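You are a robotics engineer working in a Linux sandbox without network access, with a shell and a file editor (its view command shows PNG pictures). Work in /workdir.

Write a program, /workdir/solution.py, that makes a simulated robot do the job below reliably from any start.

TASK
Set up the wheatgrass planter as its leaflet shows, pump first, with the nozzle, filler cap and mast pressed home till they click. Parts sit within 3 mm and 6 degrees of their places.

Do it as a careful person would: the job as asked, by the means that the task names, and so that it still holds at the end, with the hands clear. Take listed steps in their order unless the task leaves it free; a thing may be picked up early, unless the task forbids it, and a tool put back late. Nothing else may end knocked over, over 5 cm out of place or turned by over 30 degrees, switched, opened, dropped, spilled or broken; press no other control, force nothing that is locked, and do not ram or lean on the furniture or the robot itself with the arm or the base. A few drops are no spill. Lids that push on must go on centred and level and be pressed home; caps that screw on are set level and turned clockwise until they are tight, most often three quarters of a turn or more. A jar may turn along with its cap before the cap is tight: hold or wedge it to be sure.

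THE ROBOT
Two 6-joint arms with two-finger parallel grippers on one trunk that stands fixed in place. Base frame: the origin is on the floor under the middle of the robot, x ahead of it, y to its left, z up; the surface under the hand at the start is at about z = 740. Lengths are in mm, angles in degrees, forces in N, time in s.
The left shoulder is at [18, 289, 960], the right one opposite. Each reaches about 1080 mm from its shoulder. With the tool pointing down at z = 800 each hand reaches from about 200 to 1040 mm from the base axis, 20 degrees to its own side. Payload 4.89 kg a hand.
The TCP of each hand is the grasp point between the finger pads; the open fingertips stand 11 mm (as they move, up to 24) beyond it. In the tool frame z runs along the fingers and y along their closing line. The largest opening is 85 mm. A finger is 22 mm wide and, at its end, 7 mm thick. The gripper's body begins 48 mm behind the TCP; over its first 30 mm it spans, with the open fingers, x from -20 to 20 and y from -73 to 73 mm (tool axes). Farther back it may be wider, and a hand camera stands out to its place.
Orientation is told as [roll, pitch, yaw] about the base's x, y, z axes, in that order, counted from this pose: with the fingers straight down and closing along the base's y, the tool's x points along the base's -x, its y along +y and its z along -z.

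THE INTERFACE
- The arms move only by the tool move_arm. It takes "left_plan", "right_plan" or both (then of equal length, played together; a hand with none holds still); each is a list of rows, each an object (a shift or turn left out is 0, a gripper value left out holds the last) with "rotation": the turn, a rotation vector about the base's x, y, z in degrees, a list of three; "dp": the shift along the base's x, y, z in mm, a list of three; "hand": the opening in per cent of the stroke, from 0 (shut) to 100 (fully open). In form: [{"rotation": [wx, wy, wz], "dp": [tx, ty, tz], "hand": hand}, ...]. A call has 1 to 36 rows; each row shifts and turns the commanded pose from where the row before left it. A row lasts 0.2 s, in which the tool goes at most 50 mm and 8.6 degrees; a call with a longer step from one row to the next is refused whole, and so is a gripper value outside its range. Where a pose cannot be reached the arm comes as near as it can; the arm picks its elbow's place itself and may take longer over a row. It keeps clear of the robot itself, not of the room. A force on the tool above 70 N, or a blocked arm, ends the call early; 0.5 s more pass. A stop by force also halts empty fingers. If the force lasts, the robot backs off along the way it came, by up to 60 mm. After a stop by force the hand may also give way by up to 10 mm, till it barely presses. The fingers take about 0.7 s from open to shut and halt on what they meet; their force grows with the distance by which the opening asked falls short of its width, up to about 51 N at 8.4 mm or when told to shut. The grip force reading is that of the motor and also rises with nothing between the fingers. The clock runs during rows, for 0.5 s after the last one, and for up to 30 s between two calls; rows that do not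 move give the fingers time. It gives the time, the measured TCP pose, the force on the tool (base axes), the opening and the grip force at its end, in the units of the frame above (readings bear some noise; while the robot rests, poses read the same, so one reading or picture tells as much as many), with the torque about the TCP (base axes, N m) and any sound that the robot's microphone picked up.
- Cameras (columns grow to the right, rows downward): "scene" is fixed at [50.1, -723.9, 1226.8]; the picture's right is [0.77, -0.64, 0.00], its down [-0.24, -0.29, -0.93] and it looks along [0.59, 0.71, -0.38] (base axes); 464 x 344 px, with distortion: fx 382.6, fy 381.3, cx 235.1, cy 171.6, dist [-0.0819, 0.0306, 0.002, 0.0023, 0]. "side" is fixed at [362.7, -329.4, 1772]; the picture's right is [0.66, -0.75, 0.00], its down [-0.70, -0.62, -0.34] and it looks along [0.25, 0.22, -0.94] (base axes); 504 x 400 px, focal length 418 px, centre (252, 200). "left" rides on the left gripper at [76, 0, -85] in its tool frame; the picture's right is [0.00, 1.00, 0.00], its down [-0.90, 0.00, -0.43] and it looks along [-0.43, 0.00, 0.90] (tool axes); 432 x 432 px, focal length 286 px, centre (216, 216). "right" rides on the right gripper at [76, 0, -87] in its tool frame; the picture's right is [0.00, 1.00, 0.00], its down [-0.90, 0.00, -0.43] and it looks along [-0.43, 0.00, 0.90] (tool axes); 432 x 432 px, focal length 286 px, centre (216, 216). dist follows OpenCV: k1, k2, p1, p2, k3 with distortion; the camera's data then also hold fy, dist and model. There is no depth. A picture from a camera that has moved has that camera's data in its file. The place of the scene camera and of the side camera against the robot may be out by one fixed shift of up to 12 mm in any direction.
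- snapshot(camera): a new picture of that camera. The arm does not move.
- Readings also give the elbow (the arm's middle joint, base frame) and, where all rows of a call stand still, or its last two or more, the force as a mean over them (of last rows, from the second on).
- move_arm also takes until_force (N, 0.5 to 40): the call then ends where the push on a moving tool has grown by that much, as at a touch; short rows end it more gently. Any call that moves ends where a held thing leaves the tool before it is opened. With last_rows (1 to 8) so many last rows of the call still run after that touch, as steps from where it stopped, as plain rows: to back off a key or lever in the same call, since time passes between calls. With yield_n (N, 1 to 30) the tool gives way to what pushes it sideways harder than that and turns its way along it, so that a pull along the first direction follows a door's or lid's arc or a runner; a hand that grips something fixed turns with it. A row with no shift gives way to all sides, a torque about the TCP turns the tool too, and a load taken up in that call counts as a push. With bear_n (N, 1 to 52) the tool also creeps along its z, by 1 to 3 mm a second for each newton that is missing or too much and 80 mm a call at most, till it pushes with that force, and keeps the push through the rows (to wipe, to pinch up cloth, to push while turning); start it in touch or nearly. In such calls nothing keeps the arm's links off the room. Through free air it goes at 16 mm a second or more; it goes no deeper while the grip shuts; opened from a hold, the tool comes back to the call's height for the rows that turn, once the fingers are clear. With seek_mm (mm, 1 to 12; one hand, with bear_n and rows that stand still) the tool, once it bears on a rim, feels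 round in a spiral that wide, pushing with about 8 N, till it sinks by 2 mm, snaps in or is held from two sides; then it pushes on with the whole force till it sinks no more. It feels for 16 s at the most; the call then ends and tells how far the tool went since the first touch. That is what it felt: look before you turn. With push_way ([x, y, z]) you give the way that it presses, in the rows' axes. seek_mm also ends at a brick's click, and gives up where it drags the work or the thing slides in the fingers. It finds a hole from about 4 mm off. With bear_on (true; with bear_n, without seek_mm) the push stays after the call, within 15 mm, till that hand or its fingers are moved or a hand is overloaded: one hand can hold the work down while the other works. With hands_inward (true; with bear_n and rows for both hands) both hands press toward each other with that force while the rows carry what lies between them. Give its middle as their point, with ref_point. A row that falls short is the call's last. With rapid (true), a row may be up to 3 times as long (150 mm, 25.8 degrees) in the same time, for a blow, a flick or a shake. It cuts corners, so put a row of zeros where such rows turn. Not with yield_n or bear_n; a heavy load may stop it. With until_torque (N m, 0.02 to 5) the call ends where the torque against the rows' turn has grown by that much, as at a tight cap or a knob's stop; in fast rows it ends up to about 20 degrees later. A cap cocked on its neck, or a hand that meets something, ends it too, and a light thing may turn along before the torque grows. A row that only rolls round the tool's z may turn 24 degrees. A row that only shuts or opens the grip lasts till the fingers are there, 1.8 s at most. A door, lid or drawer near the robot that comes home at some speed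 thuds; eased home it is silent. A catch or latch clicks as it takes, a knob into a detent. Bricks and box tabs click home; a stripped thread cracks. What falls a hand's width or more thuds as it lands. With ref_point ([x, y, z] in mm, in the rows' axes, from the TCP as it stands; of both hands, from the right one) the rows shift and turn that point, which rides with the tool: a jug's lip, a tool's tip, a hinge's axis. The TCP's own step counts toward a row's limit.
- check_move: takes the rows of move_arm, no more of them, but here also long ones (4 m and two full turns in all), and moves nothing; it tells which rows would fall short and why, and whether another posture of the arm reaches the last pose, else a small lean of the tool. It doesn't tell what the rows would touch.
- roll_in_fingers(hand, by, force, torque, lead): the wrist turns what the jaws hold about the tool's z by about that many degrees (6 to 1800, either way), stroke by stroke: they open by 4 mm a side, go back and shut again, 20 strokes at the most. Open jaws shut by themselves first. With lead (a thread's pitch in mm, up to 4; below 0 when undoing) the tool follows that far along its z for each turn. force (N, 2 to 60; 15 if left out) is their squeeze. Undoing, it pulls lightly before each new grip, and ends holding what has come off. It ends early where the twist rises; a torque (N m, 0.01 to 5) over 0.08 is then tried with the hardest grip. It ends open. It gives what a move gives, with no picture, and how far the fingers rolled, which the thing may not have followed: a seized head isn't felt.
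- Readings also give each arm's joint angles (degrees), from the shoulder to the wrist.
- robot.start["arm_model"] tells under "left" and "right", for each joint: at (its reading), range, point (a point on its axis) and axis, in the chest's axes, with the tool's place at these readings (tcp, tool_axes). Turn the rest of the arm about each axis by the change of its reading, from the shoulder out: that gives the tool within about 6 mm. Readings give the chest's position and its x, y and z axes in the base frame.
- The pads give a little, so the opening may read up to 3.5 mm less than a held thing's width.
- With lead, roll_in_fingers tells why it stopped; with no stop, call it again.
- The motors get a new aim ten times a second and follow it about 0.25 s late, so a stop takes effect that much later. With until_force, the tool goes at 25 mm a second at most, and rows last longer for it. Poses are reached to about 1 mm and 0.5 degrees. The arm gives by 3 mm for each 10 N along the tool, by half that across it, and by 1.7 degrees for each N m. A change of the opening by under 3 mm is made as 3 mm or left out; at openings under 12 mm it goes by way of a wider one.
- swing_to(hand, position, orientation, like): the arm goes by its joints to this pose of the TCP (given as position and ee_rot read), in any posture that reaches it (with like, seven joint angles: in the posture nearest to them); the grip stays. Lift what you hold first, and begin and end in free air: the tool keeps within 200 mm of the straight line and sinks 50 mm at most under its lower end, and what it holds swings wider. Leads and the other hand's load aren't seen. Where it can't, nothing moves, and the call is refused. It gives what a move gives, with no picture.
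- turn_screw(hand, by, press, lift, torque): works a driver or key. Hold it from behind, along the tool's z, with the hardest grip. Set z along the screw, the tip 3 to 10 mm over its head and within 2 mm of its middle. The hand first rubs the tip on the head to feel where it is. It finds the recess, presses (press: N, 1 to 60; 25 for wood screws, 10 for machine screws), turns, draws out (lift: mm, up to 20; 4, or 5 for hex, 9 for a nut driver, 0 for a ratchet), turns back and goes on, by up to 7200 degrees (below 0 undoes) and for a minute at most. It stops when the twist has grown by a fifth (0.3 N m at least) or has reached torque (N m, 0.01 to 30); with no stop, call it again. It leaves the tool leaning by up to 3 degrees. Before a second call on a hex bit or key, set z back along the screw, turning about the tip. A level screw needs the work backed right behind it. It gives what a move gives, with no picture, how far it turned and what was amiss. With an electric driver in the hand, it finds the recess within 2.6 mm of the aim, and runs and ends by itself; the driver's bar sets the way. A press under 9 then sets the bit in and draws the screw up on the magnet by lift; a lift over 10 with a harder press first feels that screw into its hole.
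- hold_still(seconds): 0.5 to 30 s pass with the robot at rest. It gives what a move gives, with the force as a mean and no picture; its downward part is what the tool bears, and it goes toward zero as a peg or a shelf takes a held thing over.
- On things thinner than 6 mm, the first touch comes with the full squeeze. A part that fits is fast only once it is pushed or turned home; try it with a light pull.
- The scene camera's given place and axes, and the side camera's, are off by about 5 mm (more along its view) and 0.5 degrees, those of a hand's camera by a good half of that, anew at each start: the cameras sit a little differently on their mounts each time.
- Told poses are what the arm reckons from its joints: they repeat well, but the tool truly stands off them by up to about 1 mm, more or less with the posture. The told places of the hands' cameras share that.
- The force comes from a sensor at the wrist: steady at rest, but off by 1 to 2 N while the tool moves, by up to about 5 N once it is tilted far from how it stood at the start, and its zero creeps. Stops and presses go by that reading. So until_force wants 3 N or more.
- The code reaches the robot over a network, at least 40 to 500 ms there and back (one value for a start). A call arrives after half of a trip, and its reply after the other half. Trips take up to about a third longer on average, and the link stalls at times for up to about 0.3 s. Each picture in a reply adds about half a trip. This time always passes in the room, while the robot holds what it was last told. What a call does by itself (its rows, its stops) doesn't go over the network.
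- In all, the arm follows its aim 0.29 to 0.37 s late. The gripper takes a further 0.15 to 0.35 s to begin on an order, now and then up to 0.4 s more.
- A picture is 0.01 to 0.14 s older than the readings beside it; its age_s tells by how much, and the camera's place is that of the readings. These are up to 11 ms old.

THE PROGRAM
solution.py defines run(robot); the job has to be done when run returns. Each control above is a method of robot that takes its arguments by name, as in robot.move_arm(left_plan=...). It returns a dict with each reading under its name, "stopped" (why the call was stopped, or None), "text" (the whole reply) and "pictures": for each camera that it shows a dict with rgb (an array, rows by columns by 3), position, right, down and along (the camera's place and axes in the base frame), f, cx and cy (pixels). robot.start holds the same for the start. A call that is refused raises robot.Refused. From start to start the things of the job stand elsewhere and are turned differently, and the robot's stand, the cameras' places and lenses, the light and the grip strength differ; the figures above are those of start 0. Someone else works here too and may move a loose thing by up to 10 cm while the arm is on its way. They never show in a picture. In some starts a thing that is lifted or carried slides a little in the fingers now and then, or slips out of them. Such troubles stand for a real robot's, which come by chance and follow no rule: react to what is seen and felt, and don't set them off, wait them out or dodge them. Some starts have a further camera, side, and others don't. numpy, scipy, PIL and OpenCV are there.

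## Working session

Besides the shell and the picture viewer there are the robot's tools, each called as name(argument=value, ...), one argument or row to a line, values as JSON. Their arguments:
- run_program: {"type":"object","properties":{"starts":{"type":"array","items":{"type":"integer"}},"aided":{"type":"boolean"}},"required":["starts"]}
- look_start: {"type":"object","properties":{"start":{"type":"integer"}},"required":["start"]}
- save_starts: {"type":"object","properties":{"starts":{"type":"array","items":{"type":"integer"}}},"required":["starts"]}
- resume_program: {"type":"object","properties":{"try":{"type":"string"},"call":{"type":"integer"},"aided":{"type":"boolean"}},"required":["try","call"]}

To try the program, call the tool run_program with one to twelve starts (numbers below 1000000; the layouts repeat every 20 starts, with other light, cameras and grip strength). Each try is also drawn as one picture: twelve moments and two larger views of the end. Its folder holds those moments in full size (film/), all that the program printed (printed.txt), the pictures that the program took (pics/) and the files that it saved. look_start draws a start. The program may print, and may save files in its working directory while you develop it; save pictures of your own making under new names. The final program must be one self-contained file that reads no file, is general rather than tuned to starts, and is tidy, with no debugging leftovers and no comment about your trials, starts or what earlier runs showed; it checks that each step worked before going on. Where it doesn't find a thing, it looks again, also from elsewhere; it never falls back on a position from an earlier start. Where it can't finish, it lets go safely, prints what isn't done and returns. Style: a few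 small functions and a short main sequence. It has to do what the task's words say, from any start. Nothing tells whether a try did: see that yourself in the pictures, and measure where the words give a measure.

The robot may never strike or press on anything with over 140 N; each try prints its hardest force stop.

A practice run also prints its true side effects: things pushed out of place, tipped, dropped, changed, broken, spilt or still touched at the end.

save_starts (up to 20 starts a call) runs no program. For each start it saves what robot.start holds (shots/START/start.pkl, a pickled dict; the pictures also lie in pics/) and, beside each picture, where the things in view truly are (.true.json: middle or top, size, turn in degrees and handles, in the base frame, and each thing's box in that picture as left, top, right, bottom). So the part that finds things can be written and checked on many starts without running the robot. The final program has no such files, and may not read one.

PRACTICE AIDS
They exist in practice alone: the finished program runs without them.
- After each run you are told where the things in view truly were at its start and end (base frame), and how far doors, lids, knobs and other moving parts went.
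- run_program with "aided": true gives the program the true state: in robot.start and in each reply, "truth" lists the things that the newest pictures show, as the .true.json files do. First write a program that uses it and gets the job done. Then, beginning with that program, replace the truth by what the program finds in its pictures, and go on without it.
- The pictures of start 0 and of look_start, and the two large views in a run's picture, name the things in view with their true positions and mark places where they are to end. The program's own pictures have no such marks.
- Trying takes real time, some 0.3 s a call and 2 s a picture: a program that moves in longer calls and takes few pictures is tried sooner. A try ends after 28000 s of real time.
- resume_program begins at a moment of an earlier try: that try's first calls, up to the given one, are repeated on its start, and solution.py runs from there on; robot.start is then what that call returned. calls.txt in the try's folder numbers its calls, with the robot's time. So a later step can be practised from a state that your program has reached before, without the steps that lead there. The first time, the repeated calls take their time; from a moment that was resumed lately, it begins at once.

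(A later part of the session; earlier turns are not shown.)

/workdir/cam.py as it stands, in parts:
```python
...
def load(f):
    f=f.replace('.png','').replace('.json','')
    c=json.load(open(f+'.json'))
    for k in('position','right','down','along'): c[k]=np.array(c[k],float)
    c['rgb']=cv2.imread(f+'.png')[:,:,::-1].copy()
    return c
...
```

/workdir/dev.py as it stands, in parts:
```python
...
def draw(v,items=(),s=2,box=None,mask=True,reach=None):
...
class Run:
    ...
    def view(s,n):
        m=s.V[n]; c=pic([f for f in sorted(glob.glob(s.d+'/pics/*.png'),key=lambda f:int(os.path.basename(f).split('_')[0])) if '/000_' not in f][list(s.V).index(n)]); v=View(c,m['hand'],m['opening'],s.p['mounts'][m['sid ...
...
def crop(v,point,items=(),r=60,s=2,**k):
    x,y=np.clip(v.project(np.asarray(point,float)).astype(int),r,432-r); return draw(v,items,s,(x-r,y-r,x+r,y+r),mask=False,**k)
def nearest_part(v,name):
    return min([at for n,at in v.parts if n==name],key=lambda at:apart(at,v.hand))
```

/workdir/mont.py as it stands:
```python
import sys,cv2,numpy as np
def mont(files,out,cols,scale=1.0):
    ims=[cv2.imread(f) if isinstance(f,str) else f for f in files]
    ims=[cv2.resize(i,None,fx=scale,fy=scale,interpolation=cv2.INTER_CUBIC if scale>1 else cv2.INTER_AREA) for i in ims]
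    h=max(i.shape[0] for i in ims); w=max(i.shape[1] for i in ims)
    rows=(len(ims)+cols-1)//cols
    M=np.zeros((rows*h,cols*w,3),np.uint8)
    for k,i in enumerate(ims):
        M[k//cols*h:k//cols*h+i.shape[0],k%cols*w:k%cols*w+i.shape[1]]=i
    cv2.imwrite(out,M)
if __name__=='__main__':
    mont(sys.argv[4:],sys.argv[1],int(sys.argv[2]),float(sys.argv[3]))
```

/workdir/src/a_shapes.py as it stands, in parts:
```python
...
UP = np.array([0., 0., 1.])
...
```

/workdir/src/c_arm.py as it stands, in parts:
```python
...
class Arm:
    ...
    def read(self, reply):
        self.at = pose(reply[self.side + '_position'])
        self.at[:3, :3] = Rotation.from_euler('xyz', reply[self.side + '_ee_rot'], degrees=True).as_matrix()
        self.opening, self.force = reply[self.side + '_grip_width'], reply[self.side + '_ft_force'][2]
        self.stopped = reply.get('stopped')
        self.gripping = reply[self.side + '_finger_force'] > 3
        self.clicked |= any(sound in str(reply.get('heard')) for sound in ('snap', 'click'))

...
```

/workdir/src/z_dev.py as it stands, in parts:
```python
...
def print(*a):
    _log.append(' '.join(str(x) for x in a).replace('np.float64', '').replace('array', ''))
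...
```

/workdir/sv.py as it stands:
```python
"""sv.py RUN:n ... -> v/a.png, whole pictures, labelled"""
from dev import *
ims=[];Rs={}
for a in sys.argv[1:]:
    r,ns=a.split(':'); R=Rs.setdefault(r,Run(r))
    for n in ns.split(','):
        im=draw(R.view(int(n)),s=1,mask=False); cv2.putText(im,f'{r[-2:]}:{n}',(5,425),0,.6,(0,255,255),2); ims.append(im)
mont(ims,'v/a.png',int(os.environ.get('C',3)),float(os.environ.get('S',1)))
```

```bash
cd /workdir && W=1600 python3 fl.py 028_start24 028_start25 028_start26 028_start27; for s in 24 25 26 27; do tail -2 runs/028_start$s*/log.txt; done
```

```text
== 028_start24 pump (-24, 0, 5) plan 1.35 lean 8|cl@46 .8 [.2 -1. ] 0|dropped at [571. -131. 894]|spot@55 .96 [467 -178 740], 0 (.59 [441 -186 752], 72 (.38 [531 -50 756], 72|spot@55 .54 [480 -130 771], 140 (.4 [495 -91 740], 0 (.37 [546 -15 744], 0|##|plan 1.63 lean 0|cl@58 .54 [-19.2 -48.5] 0|plan 3.30 lean 0|cl@61 .5 [7.2 -.9] 0|plan 2.76 lean 0|cl@64 .47 [1.6 1.5] 0|plan 2.90 lean 0|cl@67 .47 [-2.7 .8] 0|plan 2.17 lean 0|cl@70 .44 [1.8 -2.9] 0|spot@74 .89 [493 -102 740], 0 (.44 [490 -73 771], 140 (.33 [626 -63 744], 0|plan 1.31 lean 8|cl@77 .82 [-.1 -.3] 0|grip failed [.6 .3 .2]|spot@86 .79 [493 -101 740], 0 (.52 [494 -59 771], 140 (.36 [625 -65 762], 90|plan 1.62 lean 16|cl@91 .8 [.5 -.1] 0|aside .13 [42. -71. 740] 0 16|spot@104 .89 [422 -71 740], 0 (.45 [418 -43 771], 140 (.48 [580 -59 744], 0|##|plan .10 lean 0|cl@106 .91 [.3 -.1] 0|h.74|t5.8|p4.9|h.24|t7.7|p7.8|h.21|t4.6|p4.5|h.24|t5.3|p4.9|h.24|t7.8|p4.6|h.23|t5.8|p5.1|h.24|t6.7|p6.7|h.22|t7.8|p7.7|h.24|t5.4|p4.2|h.10|t5.9|p4.6|h.24|t5.4|p4.2|h.23|t6.|p5.1|h.20|t7.5|p7.6|h.21|h.70|t4.4|p4.3|h.20|t5.9|p4.7| .....  .01 lean 0|cl@839 .82 [-.2 -.9] 0|h.68|t5.3|p5.2|h.22|t6.3|p5.1|h.24|t5.2|p4.9|h.24|t5.1|p5.1|h.25|t5.9|p5.|h.24|t6.2|p4.9|h.24|t6.8|p4.7|h.23|t6.6|p4.8|h.25|t5.6|p4.5|h.22|t5.|p5|h.25|t7.1|p4.7|h.24|t4.7|p4.6|h.21|t7.|p4.8|h.23|h.59|t5.8|p4.6|h.25|t6.|p5.9|h.25|t5.8|p4.4|h.22|t4.3|p4.4|h.25|t6.7|p4.2|h.24|t4.2|p4.1|h.20|t4.7|p4.|h.19|t6.4|p5.4|h.22|t3.9|p3.8|h.21|t6.2|p4.|h.19|t4.|p3.8|h.21|t4.9|p3.8|h.21|t5.|p4.2|h.22|aside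 .20 [45. 229. 740] 0 0|spot@1020 .85 [451 228 740], 0 (.41 [526 178 744], 0|##|FAILED too many attempts
== 028_start24 pot (14, 96, 40) plan 1.38 lean 47|cl@1094 .93 [11.4 -15.7] 0|plan .06 lean 0|cl@1098 .87 [.1 .4] 0|dropped at [58. 125. 925]|spot@1111 .41 [436 226 752], 72 (.56 [536 179 853], 180|##|plan 1.32 lean 35|cl@1116 .51 [.1 -.1] 180|grip failed [-1. -. -.3]|spot@1125 .63 [698 255 752], 72 (.55 [696 213 752], 72 (.48 [534 180 853], 180|plan 2.28 lean 30|cl@1129 .6 [-3.6 -42.3] 72|aside 1.09 [669. 311. 754] 75 0|spot@1146 .66 [974 224 752], 90 (.62 [687 315 740], 0 (.29 [609 174 810], 0|spot@1146 .48 [661 312 752], 72 (.41 [688 294 752], 72 (.35 [591 191 822], 72|##|plan 1.00 lean 22|cl@1150 .39 [31.8 -15.8] 72|spot@1154 .38 [663 313 752], 72 (.38 [703 331 752], 72 (.57 [512 190 822], 72|plan .70 lean 22|cl@1157 .34 [18.1 -1.9] 180|spot@1161 .48 [691 332 752], 72 (.48 [691 294 752], 72 (.42 [534 180 853], 180|plan .86 lean 17|cl@1164 .5 [-27.4 -4.5] 72|grip failed [-.2 -. 38.3]|spot@1171 .44 [697 333 752], 72 (.39 [662 312 752], 72 (.33 [544 207 822], 72|plan .83 lean 22|cl@1175 .39 [5.9 .2] 72|spot@1180 .32 [713 336 752], 72 (.23 [836 245 740], 0|spot@1188 .57 [508 180 822], 72|plan .82 lean 47|cl@1191 .47 [26.6 -1.4] 180|plan 1.32 lean 35|cl@1195 .52 [-.5 1.9] 0|plan .07 lean 0|cl@1199 .46 [.7 -1.8] 180|plan 1.32 lean 35|cl@1204 .45 [-1.7 2.7] 0|spot@1208 .47 [451 215 752], 72 (.45 [449 255 752], 72 (.33 [617 59 822], 72|FAILED the pot could not be taken
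== 028_start24 mast (69, 0, 27.5) plan .78 lean 35|blocked [858. 232. 871]|spot@1417 .46 [824 86 752], 90 (.35 [831 241 752], 90|plan 1.72 lean 45|blocked [824. 144. 824]|spot@1425 .87 [824 22 740], 0 (.68 [825 126 740], 0|spot@1425 .44 [832 82 752], 90 (.35 [828 217 740], 0|plan 1.52 lean 0|cl@1428 .4 [-6. -4.4] 90|spot@1432 .87 [832 23 740], 0|spot@1432 .46 [840 79 752], 90 (.28 [835 208 740], 0|plan 1.54 lean 0|cl@1435 .41 [.3 -2.1] 90|spot@1439 .91 [840 24 740], 0 (.68 [841 47 740], 0|spot@1439 .44 [850 79 752], 90 (.41 [868 98 752], 90|plan 1.52 lean 0|blocked [853. 15. 806]|spot@1446 .93 [844 25 740], 0|spot@1446 .46 [854 78 752], 90 (.39 [873 97 752], 90|plan 1.58 lean 0|blocked [863. 182. 823]|spot@1453 .45 [874 95 752], 90 (.39 [882 204 752], 90|plan 1.63 lean 10|blocked [848. -8. 814]|spot@1460 .43 [858 88 752], 90 (.29 [824 -174 752], 90|plan 1.61 lean 5|blocked [861. 191. 814]|spot@1467 .95 [848 22 740], 0|spot@1467 .41 [858 87 752], 90 (.38 [883 205 752], 90|spot@1475 .37 [551 179 810], 0|spot@1497 .52 [568 -389 740], 0 (.49 [523 -401 740], 0 (.33 [633 -99 822], 90|FAILED the mast could not be taken|result drops 7 failed pump:1020 pot:1208 mast:1497|
== 028_start26 nozzle (-24, 0, 33) plan 1.70 lean 8|cl@60 1.0 [.2 .3] 0|dropped at [619. 3. 897]|spot@69 .59 [669 -38 739], 0 (.0 [564 30 743], 0|##|plan 1.76 lean 8|cl@72 .57 [.6 . ] 0 hidden|spot@76 .74 [682 -39 748], 84 (.26 [663 -45 748], 84|plan 2.11 lean 30|cl@80 .72 [-.7 -.4] 84|aside 1.32 [774. -132. 758] 114 0|spot@91 .94 [784 -132 748], 84 (.78 [763 -133 748], 84|##|plan 1.10 lean 0|cl@93 .93 [-.1 -. ] 84|aside .14 [762. -123. 750] 90 6|spot@104 .92 [765 -121 748], 84 (.71 [749 -134 748], 84|##|plan .87 lean 30|cl@107 .91 [-.3 -.2] 84|grip failed [2.9 4.1 26.4]|spot@114 .92 [765 -121 748], 84 (.74 [748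 -135 748], 84|plan 1.12 lean 0|cl@116 .9 [-.6 . ] 84|aside .13 [772. -116. 748] 84 0|spot@127 .88 [774 -116 748], 84 (.74 [757 -128 748], 84|##|plan 1.12 lean 0|cl@129 .88 [-.7 .2] 84|aside .05 [772. -116. 748] 84 0|spot@140 .91 [773 -117 748], 84 (.72 [756 -130 748], 84|##|plan 1.12 lean 0|cl@142 .9 [-.6 .1] 84|aside .04 [772. -116. 748] 84 0|spot@153 .92 [773 -116 748], 84 (.72 [757 -129 748], 84|##|plan 1.12 lean 0|cl@155 .88 [-.8 .3] 84|aside .05 [772. -116. 748] 84 0|spot@166 .92 [773 -116 748], 84 (.71 [756 -129 748], 84|##|FAILED too many attempts
== 028_start26 pot (14, 32, 40) plan 2.24 lean 30|cl@251 .54 [-43.4 3.2] 72|spot@255 .48 [500 -409 752], 72 (.39 [502 -348 752], 72|plan 1.48 lean 22|cl@259 .3 [23.5 -7.9] 72|spot@263 .42 [591 -349 752], 72 (.39 [643 -366 752], 72|plan 1.48 lean 17|blocked [597. -382. 896]|spot@271 .38 [624 -369 752], 72 (.34 [525 -388 752], 72|spot@279 .32 [669 -176 752], 72 (.43 [640 72 822], 72|plan 1.12 lean 47|cl@283 .34 [.3 -36.1] 72|spot@287 .17 [790 -87 739], 0 (.36 [585 142 809], 0|spot@295 .34 [840 -129 752], 72 (.31 [816 -149 752], 72 (.31 [568 155 809], 0|spot@317 .77 [817 -154 752], 72 (.49 [605 334 752], 72 (.33 [589 -46 822], 72|plan .85 lean 32|cl@320 .72 [.8 -.6] 72|grip failed [-.5 .6 41.8]|spot@327 .77 [819 -155 752], 72 (.49 [812 -119 752], 72|plan .90 lean 32|cl@331 .78 [. .1] 72|grip failed [-.8 -.1 35.3]|spot@338 .3 [814 -131 752], 72 (.26 [834 -118 739], 0|spot@346 .26 [681 -183 752], 72 (.25 [792 -125 739], 0 (.4 [571 155 809], 0|spot@368 .56 [561 -481 752], 72 (.55 [537 -448 752], 72 (.33 [588 -46 822], 72|plan 1.50 lean 17|blocked [558. -448. 835]|spot@377 .39 [653 -361 752], 72 (.35 [646 -395 752], 72|spot@385 .26 [667 -161 752], 72 (.22 [690 -187 752], 72 (.25 [585 80 852], 180|spot@407 .5 [908 361 752], 72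 (.48 [606 334 752], 72 (.29 [568 150 809], 0|plan 3.42 lean 15|cl@411 .47 [-36.7 -11. ] 72|FAILED the pot could not be taken
== 028_start26 pod (14, 96, 43) plan 1.25 lean 34|cl@507 .93 [.3 .2] 86|grip failed [5. -1.4 47.3]|spot@513 .93 [831 -226 748], 86 (.7 [880 -225 748], 86|plan 1.33 lean 9|cl@516 .89 [.1 -. ] 86|aside .12 [846. -311. 752] 90 5|spot@527 .91 [845 -312 748], 86 (.68 [894 -314 748], 86|##|plan 1.12 lean 0|cl@529 .89 [. -.1] 86|aside .01 [846. -312. 752] 90 4|spot@540 .93 [845 -312 748], 86 (.66 [894 -316 748], 86|##|plan 1.12 lean 0|cl@542 .9 [.1 -.2] 86|aside .01 [846. -311. 752] 90 4|spot@553 .92 [846 -312 748], 86 (.67 [895 -316 748], 86|##|plan 1.12 lean 0|cl@555 .88 [-.1 -.2] 86|aside .01 [846. -311. 752] 90 4|spot@566 .9 [845 -312 748], 86 (.68 [894 -316 748], 86|##|plan 1.12 lean 0|cl@568 .91 [-. -.1] 86|aside .01 [846. -311. 752] 90 4|spot@579 .9 [845 -312 748], 86 (.68 [894 -317 748], 86|##|plan 1.12 lean 0|cl@581 .87 [-.1 -1.9] 86|aside .01 [846. -312. 752] 90 4|spot@592 .91 [845 -312 748], 86 (.66 [894 -315 748], 86|##|plan 1.12 lean 0|cl@594 .87 [-. .8] 86|aside .01 [846. -311. 752] 90 4|spot@605 .9 [845 -313 748], 86 (.68 [894 -317 748], 86|##|FAILED too many attempts
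== 028_start27 dome (14, 96, 73) plan 1.68 lean 30|cl@599 .42 [25.6 8.1] 90|spot@603 .59 [668 201 761], 90 (.57 [639 210 761], 90 (.23 [645 99 844], 180|plan 1.97 lean 0|cl@606 .45 [-28.5 8.9] 90|spot@610 .24 [579 260 774], 180 (.21 [778 249 740], 0 (.53 [646 99 810], 0|plan .20 lean 0|cl@612 .43 [-.3 .1] 0|spot@616 .26 [775 88 740], 0 (.24 [641 226 761], 90 (.13 [626 88 844], 180|spot@624 .16 [621 82 810], 0|spot@646 .29 [757 -498 761], 90 (.28 [782 -497 761], 90 (.14 [619 77 810], 0|spot@667 .47 [537 -312 761], 90 (.46 [590 -377 761], 90 (.11 [624 117 810], 0|plan 1.39 lean 45|blocked [564. -31. 836]|spot@676 .28 [529 -323 740], 0 (.27 [568 -314 740], 0|spot@684 .27 [673 185 761], 90 (.14 [598 -25 831], 90|spot@706 .31 [707 -484 761], 90 (.3 [757 -485 761], 90 (.18 [619 103 810], 0|spot@727 .36 [589 -376 761], 90 (.35 [620 -371 761], 90 (.09 [621 85 844], 180|FAILED the dome is not to be seen
== 028_start27 cap (-32, 64, 62) plan .02 lean 0|cl@744 .8 [-1.3 .6] 0|dropped at [60. -3. 895]|seated .83 [-.7 .7]|seated .81 [-.5 .6]|seated .81 [-.9 -.4]|seated 1.00 [.6 -.5]|spot@757 .02 [544 -87 740], 0 (.3 [621 97 824], 90|spot@765 .22 [640 322 754], 90 (.28 [638 108 810], 0|spot@787 .95 [599 -276 763], 180 (.14 [593 206 810], 0|##|plan 1.37 lean 40|cl@791 .91 [.1 .7] 180|aside .20 [615. -171. 754] 90 50|spot@803 .79 [613 -176 754], 90 (.44 [596 -187 754], 90 (.07 [621 -31 810], 0|##|plan 1.11 lean 0|cl@805 .75 [.1 .5] 90|aside .12 [603. -171. 754] 90 0|spot@816 .78 [603 -177 754], 90 (.47 [582 -183 749], 64 (.14 [615 -35 810], 0|##|plan 1.11 lean 0|cl@818 .77 [-. .2] 90|aside .02 [615. -171. 754] 90 1|spot@829 .77 [614 -173 754], 90 (.51 [590 -177 754], 90 (.08 [610 -35 819], 64|##|plan 1.10 lean 0|cl@831 .76 [-.1 .1] 90|aside .01 [615. -171. 754] 90 1|spot@842 .78 [615 -172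 754], 90 (.5 [591 -177 754], 90 (.09 [581 -19 810], 0|##|plan 1.10 lean 0|cl@844 .76 [-.2 -.1] 90|aside .01 [615. -171. 754] 90 1|spot@855 .77 [615 -173 754], 90 (.47 [591 -167 754], 90 (.09 [609 -30 819], 64|##|plan 1.10 lean 0|cl@857 .76 [-.1 -.1] 90|aside .01 [615. -171. 754] 90 1|spot@868 .78 [615 -173 754], 90 (.5 [591 -178 754], 90 (.07 [621 -31 833], 180|##|FAILED too many attempts
  FAILED the mast could not be taken
result drops 7 failed pump:1020 pot:1208 mast:1497
  seated 0.95 [-0.7 -0.4]
result drops 11 failed
  seated 0.93 [-0.7 -1. ]
result drops 7 failed nozzle:166 pot:411 pod:605
  seated 0.97 [1.6 0.1]
result drops 10 failed dome:727 cap:868
```

```bash
cd /workdir && W=1500 P='^(pump|nozzle)' python3 fl.py 028_start25 028_start27; ls runs/028_start25* | head -20
```

```text
== 028_start25 pump (-24, 0, 5) plan .91 lean 0|cl@46 .89 [-.2 -.2] 0|dropped at [773. -82. 895]|spot@55 .49 [703 -234 771], 140 (.28 [773 -162 740], 0 (.35 [652 3 744], 0|##|plan 1.68 lean 0|cl@58 .54 [-6.6 -9.5] 0|plan .58 lean 0|cl@61 .71 [-4.4 -3.5] 0|h.94|t4.9|p5.|h.27|t5.6|p5.4|h.23|t6.6|p4.7|h.21|t5.4|p4.8|h.23|t6.1|p4.7|h.22|t4.8|p4.6|h.24|t5.7|p4.7|h.20|t7.9|p7.9|h.23|t6.4|p4.1|h.25|t5.4|p4.4|h.26|t4.3|p4.2|h.22|t4.|p4.|h.26|t5.1|p4.7|h.23|h.92|t4.6|p3.9|h.24|t5.5|p4.6|h.27|t5.4|p3.6|h.21|t4.6|p3.9|h.23|t6.2|p3.6|h.24|t3.6|p3.5|h.23|t3.5|p3.5|h.24|t6.2|p4.6|h.22|t3.3|p3.2|h.19|t4.6|p3.3|h.28|t5.8|p2.9|seated .89 [-2.4 -.6]
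== 028_start25 nozzle (-24, 0, 33) plan .00 lean 0|cl@221 .98 [-.8 1. ] 0|dropped at [46. -188. 899]|spot@230 .94 [461 -171 749], 84 (.65 [465 -151 749], 84|##|plan 1.55 lean 21|cl@234 .92 [.1 .5] 84|aside .10 [51. -216. 751] 90 15|spot@246 .9 [510 -219 749], 84 (.62 [508 -198 749], 84|##|plan .66 lean 29|cl@249 .92 [-.2 -. ] 84|aside .10 [45. -262. 740] 0 55|spot@261 1.0 [451 -263 740], 0|##|plan .00 lean 0|cl@264 .99 [. .1] 0|h.89|t2.9|push False [-.1 1.6 -.7]|top press False [2.4 1.3 .9]|top press False [4.9 .8 -3. ]|seated .95 [.4 .6]
== 028_start27 pump (-24, 0, 5) plan .45 lean 0|cl@45 .89 [-.6 .1] 0|dropped at [541. 48. 895]|spot@54 .2 [479 -56 740], 0 (.2 [576 -85 771], 140 (.79 [598 51 744], 0|##|plan 3.02 lean 0|blocked [599. 52. 830]|spot@63 .19 [468 -63 740], 0 (.15 [491 -61 758], 90 (.78 [608 43 756], 90|plan 2.48 lean 0|cl@66 .78 [.1 -.5] 90|aside 1.14 [583. 37. 752] 90 0|spot@78 .43 [469 -112 752], 90 (.38 [450 -95 752], 90 (.73 [570 40 744], 0|##|plan 2.18 lean 16|cl@81 .68 [12.4 -3.2] 90|plan 2.35 lean 0|cl@84 .67 [-12.5 3.1] 0|plan 2.13 lean 16|cl@87 .64 [12.5 -3.2] 90|plan 2.36 lean 0|cl@90 .64 [-. -.1] 90|aside .37 [371. 93. 752] 90 0|spot@101 .82 [360 99 740], 0 (.29 [360 120 771], 140 (.23 [519 50 775], 140|##|plan .02 lean 0|cl@103 .76 [-.7 . ] 0|h.69|t2.9|p2.8|seated .92 [-2.2 -.1]
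== 028_start27 nozzle (-24, 0, 33) plan .14 lean 0|cl@120 .98 [-.3 .4] 0|dropped at [621. -116. 899]|spot@129 .99 [636 -152 740], 0|##|plan .40 lean 0|cl@132 .99 [.4 .1] 0|h.61|t4.4|push False [3.2 1.4 -2.8]|top press False [1.2 . 1.1]|top press False [.6 . .7]|seated .71 [4. -.2]
calls.json
calls.txt
film
film.png
log.txt
pics
printed.txt
solution.py
views.pkl
```

```bash
cd /workdir && cat dev.py t1.py mkresume.py; python3 - <<'E'
import json
C=json.load(open('runs/028_start26/calls.json'))
for n in (108,109,110,321,322,323,332,333,508,509,510):
    c=C[n-1]; s='right' 
    print(n,c['name'],c['kw'],c['dp'],c.get('stopped'),c[s+'_position'],c[s+'_ee_rot'],c[s+'_ft_force'],c[s+'_joint angles'])
E
```

```text
import glob,json,sys,time,os,numpy as np,cv2
from mont import mont
src=''.join(open(f).read() for f in sorted(glob.glob('/workdir/src/[a-y]_*.py')))
note=print
exec(compile(src,'solution','exec'))
def pic(f):
    f=f.replace('.png','').replace('.json','')
    c=json.load(open(f+'.json')); c['rgb']=cv2.imread(f+'.png')[:,:,::-1].copy(); return c
def handpose(p,r):
    m=pose(p); m[:3,:3]=Rotation.from_euler('xyz',r,degrees=True).as_matrix(); return m
def view_of(f,w=85,mount=np.zeros(6)):
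    c=pic(f); h='left' if 'left' in f else 'right'
    A=np.stack([c['right'],c['down'],c['along']],1)
    B=np.stack([[0,1,0],[.9,0,.43]/np.hypot(.9,.43),[.43,0,-.9]/np.hypot(.9,.43)],1)
    H=np.eye(4); H[:3,:3]=Rotation.from_matrix(A@B.T).as_matrix(); H[:3,3]=np.array(c['position'])-H[:3,:3]@[-76,0,86]
    v=View(c,H,w,mount); v.rgb=c['rgb']; v.name=f; return v
def draw(v,items=(),s=2,box=None,mask=True,reach=None):
    im=cv2.resize(v.rgb[:,:,::-1],None,fx=s,fy=s,interpolation=cv2.INTER_CUBIC)
    if mask:
        cs,_=cv2.findContours(cv2.resize(v.free,None,fx=s,fy=s,interpolation=cv2.INTER_NEAREST),cv2.RETR_LIST,cv2.CHAIN_APPROX_SIMPLE); cv2.drawContours(im,cs,-1,(0,255,255),1)
    for shape,at in items:
        sh=placed(shape,at)
        P=v.project(outline(sh,np.zeros((1,3)),v)[1])
        for u,w in P*s:
            if abs(u)<5000 and abs(w)<5000: cv2.circle(im,(int(u),int(w)),1,(0,0,255),-1)
        if reach:
            for u,w in edges(sh,v,reach)[1]*s: cv2.circle(im,(int(u),int(w)),1,(0,255,0),-1)
    if box is not None: im=im[max(box[1],0)*s:box[3]*s,max(box[0],0)*s:box[2]*s]
    return im
import pickle
class Run:
    def __init__(s,d):
        s.d=d=glob.glob(f'/workdir/runs/{d}*')[0]; s.calls=json.load(open(d+'/calls.json')); s.p=pickle.load(open(d+'/views.pkl','rb')); s.V={v['n']:v for v in s.p['views']}
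    def view(s,n):
        m=s.V[n]; c=pic([f for f in sorted(glob.glob(s.d+'/pics/*.png'),key=lambda f:int(os.path.basename(f).split('_')[0])) if '/000_' not in f][list(s.V).index(n)]); v=View(c,m['hand'],m['opening'],s.p['mounts'][m['side']]); v.rgb=c['rgb']; v.parts=pickle.loads(m['room']); v.truth=s.calls[n-1].get('truth'); v.n=n; return v
def helds(R):
    log=open(R.d+'/log.txt').read().split('\n'); out=[]; name=None; names=[]
    for l in log:
        if l[:1].isalpha() and '(' in l: name=l.split()[0]
        names.append(name)
    for c in R.calls:
        if c['name']=='snapshot' and c['log']+1<len(log) and 'HELD' in log[c['log']+1]:
            out.append((names[c['log']],c['n'],np.array(eval(log[c['log']+1][7:]))))
    return out
def tagged(R,tag):
    """call numbers of the snapshots whose next log line contains tag"""
    log=open(R.d+'/log.txt').read().split('\n')
    return [c['n'] for c in R.calls if c['name']=='snapshot' and c['log']+1<len(log) and tag in log[c['log']+1]]
def crop(v,point,items=(),r=60,s=2,**k):
    x,y=np.clip(v.project(np.asarray(point,float)).astype(int),r,432-r); return draw(v,items,s,(x-r,y-r,x+r,y+r),mask=False,**k)
def nearest_part(v,name):
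    return min([at for n,at in v.parts if n==name],key=lambda at:apart(at,v.hand))
from dev import *
def roomof(R,v):
    room=Room(); room.table=R.p['table']; room.clutter=R.p['clutter']; P=[Part(n,at) for n,at in v.parts]; room.tank=P[0].at
    for p in P[1:]:
        if p.name not in('leaflet',) and (room.within(p.at[:3,3]) or p.name in('mast','hood') and p.at[2,3]>room.table+20) and tilt_of(p.at)<1 and any(p.name==n and np.linalg.norm(apply(room.tank,s)-p.at[:3,3])<.5 for n,s in STEPS): room.fitted.append(p.under(np.linalg.inv(room.tank)))
        else: room.loose.append(p)
    return room
if __name__=='__main__':
    R=Run('022_start77'); V=[R.view(n) for n in (318,320)]; room=roomof(R,V[0]); job=Job.__new__(Job); job.room=room
    t=time.time(); p=room.spot('mast',around(pose((721,246,0)),160),V); print(time.time()-t)
    t=time.time(); print(job.refind(p,R.view(324)),p.at.round(2),time.time()-t)
    print(search('mast',stances('mast',room.table,True),around(pose(p.points().mean(0)),162),V+[R.view(324)],3))
    print('empty holder'); room.spot('mast',around(pose((721,246,0)),160),[R.view(n) for n in (565,567)])
    R=Run('022_start41'); V=[R.view(n) for n in (233,235)]; room=roomof(R,V[0])
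    t=time.time(); p=room.spot('dome',around(pose((612,238,0)),160),V); print(time.time()-t)
    p=room.spot('dome',around(room.tank,240),[R.view(n) for n in (274,276,278,267)]); print(time.time()-t)
    for r in ('019_start20','019_start31','019_start35','019_start36'):
        R=Run(r); log=open(R.d+'/log.txt').read().split('\n'); i=[k for k,l in enumerate(log) if l.startswith('mast (test')][0]
        j=[k for k,l in enumerate(log) if k>i and 'dropped' in l][0]; ns=[int(x.split()[1]) for x in log[j:j+4] if '[pic' in x][:2]
        V=[R.view(n) for n in ns]; room=roomof(R,V[0]); print([l for l in log[j:j+5] if 'spot' in l]); room.spot('mast',around(V[0].hand,220),V)
"""mkresume.py RUN CALL [RUN CALL ...]: src/z_resume.py restores the job's state after the drop at that call (delete the file afterwards)"""
from t1 import *
states=[]
for r,c in zip(sys.argv[1::2],map(int,sys.argv[2::2])):
    R=Run(r); n=min(n for n in R.V if n>c); v=R.view(n); room=roomof(R,v); call=R.calls[c-1]
    log=open(R.d+'/log.txt').read().split('\n'); name=[l.split()[0] for l in log[:call['log']+1] if l[:1].isalpha() and '(' in l][-1]
    side=R.V[n]['side']
    states.append(dict(time=call['time'],table=room.table,tank=room.tank.tolist(),clutter=room.clutter.round().tolist(),loose=[(p.name,p.at.tolist()) for p in room.loose],
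        fitted=[(p.name,pose(min((s for nm,s in STEPS if nm==p.name),key=lambda s:np.linalg.norm(p.at[:3,3]-s)),yaw_of(p.at)).tolist()) for p in room.fitted],
        mounts={k:m.tolist() for k,m in R.p['mounts'].items()},name=name,side=side))
    print(r,name,side,[p.name for p in room.fitted],[p.name for p in room.loose])
open('src/z_resume.py','w').write('''
_STATES = %r
def _survey(self, again=False):
    s = min(_STATES, key=lambda s: abs(s['time'] - self.arm.robot.start['time'])); room = self.room
    room.table, room.tank, room.clutter = s['table'], np.array(s['tank']), np.array(s['clutter'])
    room.loose, room.fitted = ([Part(n, np.array(at)) for n, at in s[k]] for k in ('loose', 'fitted'))
    for arm in self.arms:
        arm.mount = np.array(s['mounts'][arm.side])
        if arm.side == s['side']: self.arm = arm
    at = self.arm.at
    if room.decked and apart(at, room.tank) < 250: self.review()
    self.find(s['name'], at)
Job.survey = _survey
''' % states)
108 move_arm {'right_plan': 1} [[0.22, -0.9, 0.0]] None [735.2, -139.4, 800.3] [0.3, -30.0, 29.9] [1.3, -0.3, -0.3] [8.4, 41.0, 0.0, 103.1, 172.3, 79.2, -18.9]
109 move_arm {'right_plan': 9, 'until_force': 5} [[0.0, 0.0, -33.38]] stopped in row 9 (right hand): the arm was blocked (forearm on something outside); the commanded pose is now the measured one [738.2, -136.0, 793.3] [-0.1, -31.0, 30.1] [1.5, 0.2, -1.0] [8.6, 42.4, 0.0, 102.9, 174.5, 79.2, -18.7]
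110 move_arm {'right_plan': 1} [[0.0, 0.0, 6.98]] None [738.2, -136.1, 800.3] [-0.1, -31.0, 30.1] [1.4, -0.5, -0.8] [8.6, 41.6, 0.0, 102.9, 173.7, 79.2, -18.7]
321 move_arm {'right_plan': 1} [[0.54, -0.56, 0.0]] None [824.2, -118.2, 819.1] [0.6, 32.1, 79.2] [-1.9, 0.9, 0.3] [19.8, 71.8, 0.0, 23.6, 77.1, 116.9, -54.8]
322 move_arm {'right_plan': 12, 'until_force': 5} [[0.0, 0.0, -45.49]] stopped in row 4 (right hand): the force on the tool changed by as much as was asked; the commanded pose now lies on the row's line, as far along as the tool got [824.1, -117.9, 815.4] [0.6, 32.1, 79.2] [-1.8, 1.0, 0.2] [19.9, 71.9, 0.0, 23.9, 77.6, 116.9, -54.8]
323 move_arm {'right_plan': 1} [[0.0, 0.0, 3.75]] None [824.0, -118.6, 819.3] [0.6, 32.1, 79.2] [-1.4, 1.4, -0.4] [19.8, 71.6, 0.0, 24.0, 77.3, 116.9, -54.8]
332 move_arm {'right_plan': 1} [[-0.33, 0.16, 0.0]] None [825.8, -118.8, 818.8] [0.4, -32.1, -102.4] [-1.4, 0.8, 0.3] [19.8, 72.1, 0.0, 23.1, 77.1, 117.0, 126.5]
333 move_arm {'right_plan': 12, 'until_force': 5} [[0.0, 0.0, -45.49]] stopped in row 5 (right hand): the force on the tool changed by as much as was asked; the commanded pose now lies on the row's line, as far along as the tool got [826.1, -118.5, 808.9] [0.4, -32.1, -102.4] [-1.4, 0.7, 0.1] [19.8, 72.5, 0.0, 23.7, 78.2, 117.0, 126.5]
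508 move_arm {'right_plan': 1} [[0.35, 0.16, 0.0]] None [835.0, -225.6, 803.2] [-0.4, -33.6, 4.2] [2.2, -0.6, -0.2] [4.6, 47.7, 0.0, 91.4, 172.8, 90.7, 0.4]
509 move_arm {'right_plan': 10, 'until_force': 5} [[0.0, 0.0, -36.72]] stopped in row 6 (right hand): the arm was blocked (forearm on something outside); the commanded pose is now the measured one [840.4, -226.6, 813.9] [-0.5, -34.9, 4.1] [2.6, -1.3, -0.3] [4.6, 47.3, 0.0, 91.0, 173.2, 90.8, 0.4]
510 move_arm {'right_plan': 17} [[0.55, -58.9, 165.22]] None [840.8, -285.0, 979.0] [0.0, 0.1, 0.2] [0.6, -1.2, -0.3] [0.1, 43.5, 0.0, 53.4, 96.8, 90.0, -0.1]
```

```bash
cd /workdir && C=4 python3 sv.py 028_start24:77,104,106 028_start25:58,61 028_start27:90,101,103
```

```text
(no output)
```

View /workdir/v/a.png

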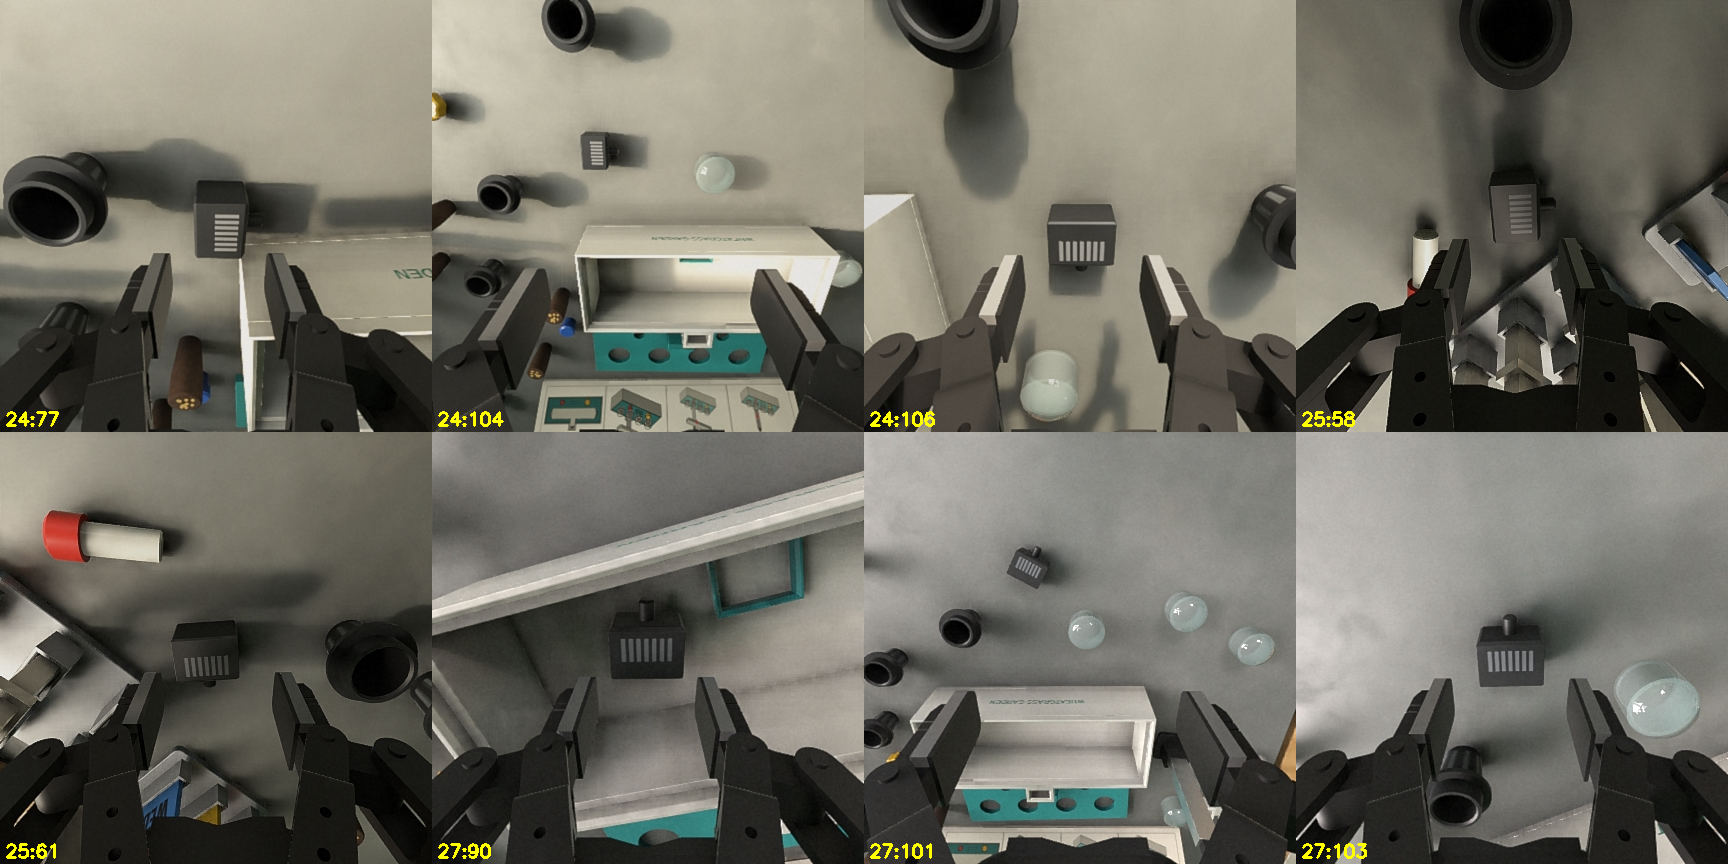

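```bash
cd /workdir && python3 - <<'E'
from dev import *
R=Run('028_start26'); ims=[]
im=cv2.imread(glob.glob(R.d+'/pics/000_scene.png')[0]); ims.append(cv2.resize(im,(432,432)))
for n in (253,263,368): 
    if n in R.V: ims.append(draw(R.view(n),s=1,mask=False))
for r,n in (('028_start27',103),('028_start27',45),('028_start24',106),('028_start25',46)):
    R=Run(r); v=R.view(n); at=nearest_part(v,'pump'); ims.append(cv2.resize(crop(v,at[:3,3]+UP*15,r=54,s=4),(432,432)))
mont(ims,'v/a.png',4,1)
E
```

```text
(no output)
```

View /workdir/v/a.png

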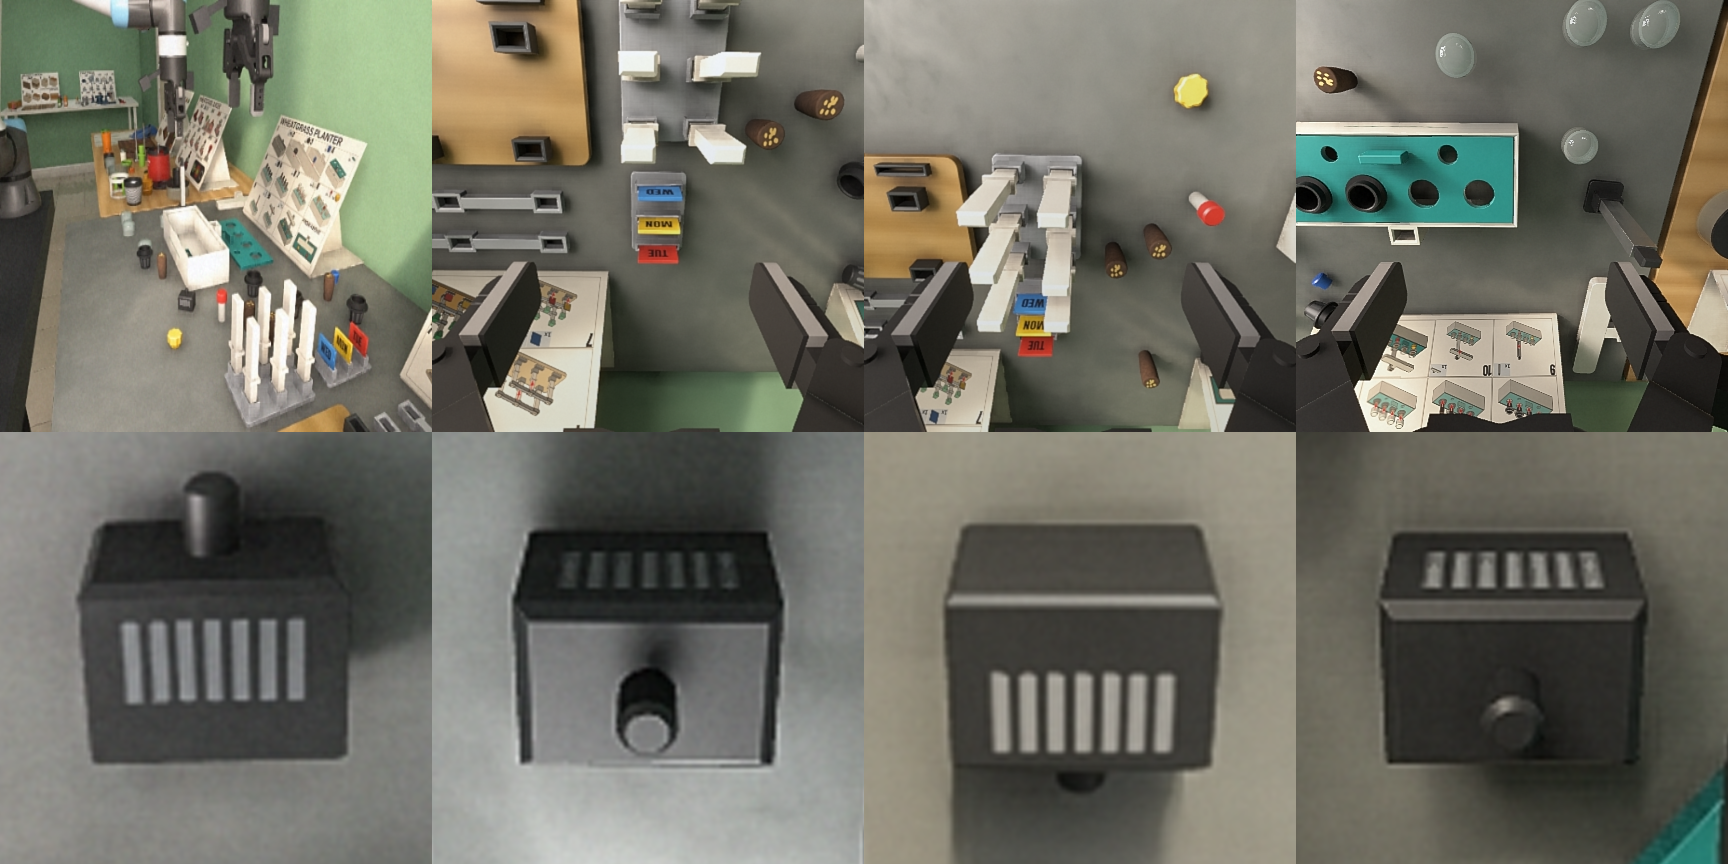

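```bash
cd /workdir && cp -r src src_v7 && python3 - <<'E'
import json,glob,re,numpy as np
C=json.load(open('runs/028_start25/calls.json'))
print([c['truth'] for c in C if c.get('truth')][3][:3])
rows=[]
for d in sorted(glob.glob('runs/028_start*')):
    C=json.load(open(d+'/calls.json')); log=open(d+'/log.txt').read().split('\n'); pic=None;pics=[]
    for i,l in enumerate(log):
        if '[pic' in l: pics.append(int(l.split()[1]))
        m=re.match(r'  spot (\w+) (.*)',l)
        if not m or m[1] not in('pump','pot','pod','dome','float'): continue
        hits=re.findall(r'\(\(?([\d.-]+)\)?, \(\[([^\]]*)\]\), (\d+)',m[2])
        if not hits: continue
        v,p,t=max(hits,key=lambda h:float(h[0])); p=np.array([float(x) for x in p.split(',')])
        T=[x for n in pics[-10:][::-1] for x in C[n-1].get('truth') or [] if m[1] in x['name']]
        dist=min([np.linalg.norm(np.array(x.get('middle') or x.get('top'))[:2]-p[:2]) for x in T],default=999)
        rows.append((m[1],float(v),dist<40,int(t),p[2]))
for name in('pump','pot','pod','dome','float'):
    for ok in (True,False): print(name,ok,' '.join('%d%s'%(r[1]*100,'^' if r[4]>800 else '') for r in sorted(rows,key=lambda r:r[1]) if r[0]==name and r[2]==ok and r[1]>.3))
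E
```

```text
[{'name': 'black water pump', 'centre': [788.0, -97.0, 759.0], 'size': [36.0, 26.0, 38.0], 'yaw': 125.0, 'tilt': 0, 'foot_top_z': [740.0, 778.0]}, {'name': 'teal planter deck', 'centre': [782.0, 84.0, 755.0], 'size': [270.0, 102.0, 30.0], 'yaw': -90.0, 'tilt': 0, 'foot_top_z': [740.0, 770.0]}, {'name': 'black net pot', 'centre': [753.0, -185.0, 761.0], 'size': [46.0, 46.0, 43.0], 'yaw': 176.0, 'tilt': 0, 'foot_top_z': [740.0, 783.0]}]Traceback (most recent call last):
  File "<stdin>", line 15, in <module>
IndexError: too many indices for array: array is 0-dimensional, but 1 were indexed
```

```bash
cd /workdir && cat > st.py <<'E'
import json,glob,re,sys,numpy as np
rows=[]
for d in sorted(sum((glob.glob(f'runs/{r}_start*') for r in sys.argv[1:]),[])):
    C=json.load(open(d+'/calls.json')); log=open(d+'/log.txt').read().split('\n'); pic=None;pics=[]
    for i,l in enumerate(log):
        if '[pic' in l: pics.append(int(l.split()[1]))
        m=re.match(r'  spot (\w+) (.*)',l)
        if not m or m[1] not in('pump','pot','pod','dome','float'): continue
        hits=re.findall(r'\(\(?([\d.-]+)\)?, \(\[([^\]]*)\]\), (\d+)',m[2])
        if not hits: continue
        v,p,t=max(hits,key=lambda h:float(h[0])); p=np.array([float(x) for x in p.split(',')])
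        T=[x for n in pics[-10:][::-1] for x in C[n-1].get('truth') or [] if m[1] in x['name']]
        dist=min([np.linalg.norm(np.array(x['centre'])[:2]-p[:2]) for x in T],default=999)
        rows.append((m[1],float(v),dist<40,int(t),p[2]))
for name in('pump','pot','pod','dome','float'):
    for ok in (True,False): print(name,ok,' '.join('%d%s'%(r[1]*100,'^' if r[4]>800 else '') for r in sorted(rows,key=lambda r:r[1]) if r[0]==name and r[2]==ok and r[1]>.3))
E
python3 st.py 028
```

```text
pump True 49 54 56 64 73 78 79 79 82 84 85 86 88 89 89 89 89
pump False 37 42 42 51 52 53 54 56
pot True 34 37^ 41 43^ 47^ 48 52^ 53 56^ 56 56^ 56^ 60 62 63 67 67 70 70 72 74 77 77 78 78 80 81 82 83 83 86 86^ 86 87 88 90 90 91 91 92 94^ 95 95 95 96 96 97 97 98 98 98 99 100 100
pot False 32 34^ 36^ 36 38^ 38 39 39 40^ 41 42 43 43 43^ 44 45^ 46 46^ 47^ 47 48^ 48 48 48 49 49 50 52 55 56 56 56 57 63 74 80 80 84 85 93 96 96
pod True 32 36 37 45^ 48^ 50^ 55^ 65^ 80 83 84 85 86 86 87^ 87 87 89 89 89 89 90 90 90 90 91 91 91 91 91 91 92 92 93 93 93 93 93 93 94 94 95 95 95 95 95 95 95 95 97 97 98 98 99 99 99 100 100
pod False 36 37 38 39 39 40 42 94
dome True 42^ 47 56^ 59 73 73 77 80 84 85 86 86 86 88 89 90 91 92 92 92 95 98 100
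dome False 31 32 35^ 35 36 39 39^ 41 43^ 44 45 45 47 53^ 89
float True 71 81 82 85 86 87 88 96 98 100 100
float False 99 100 100 100 100 100 100
```

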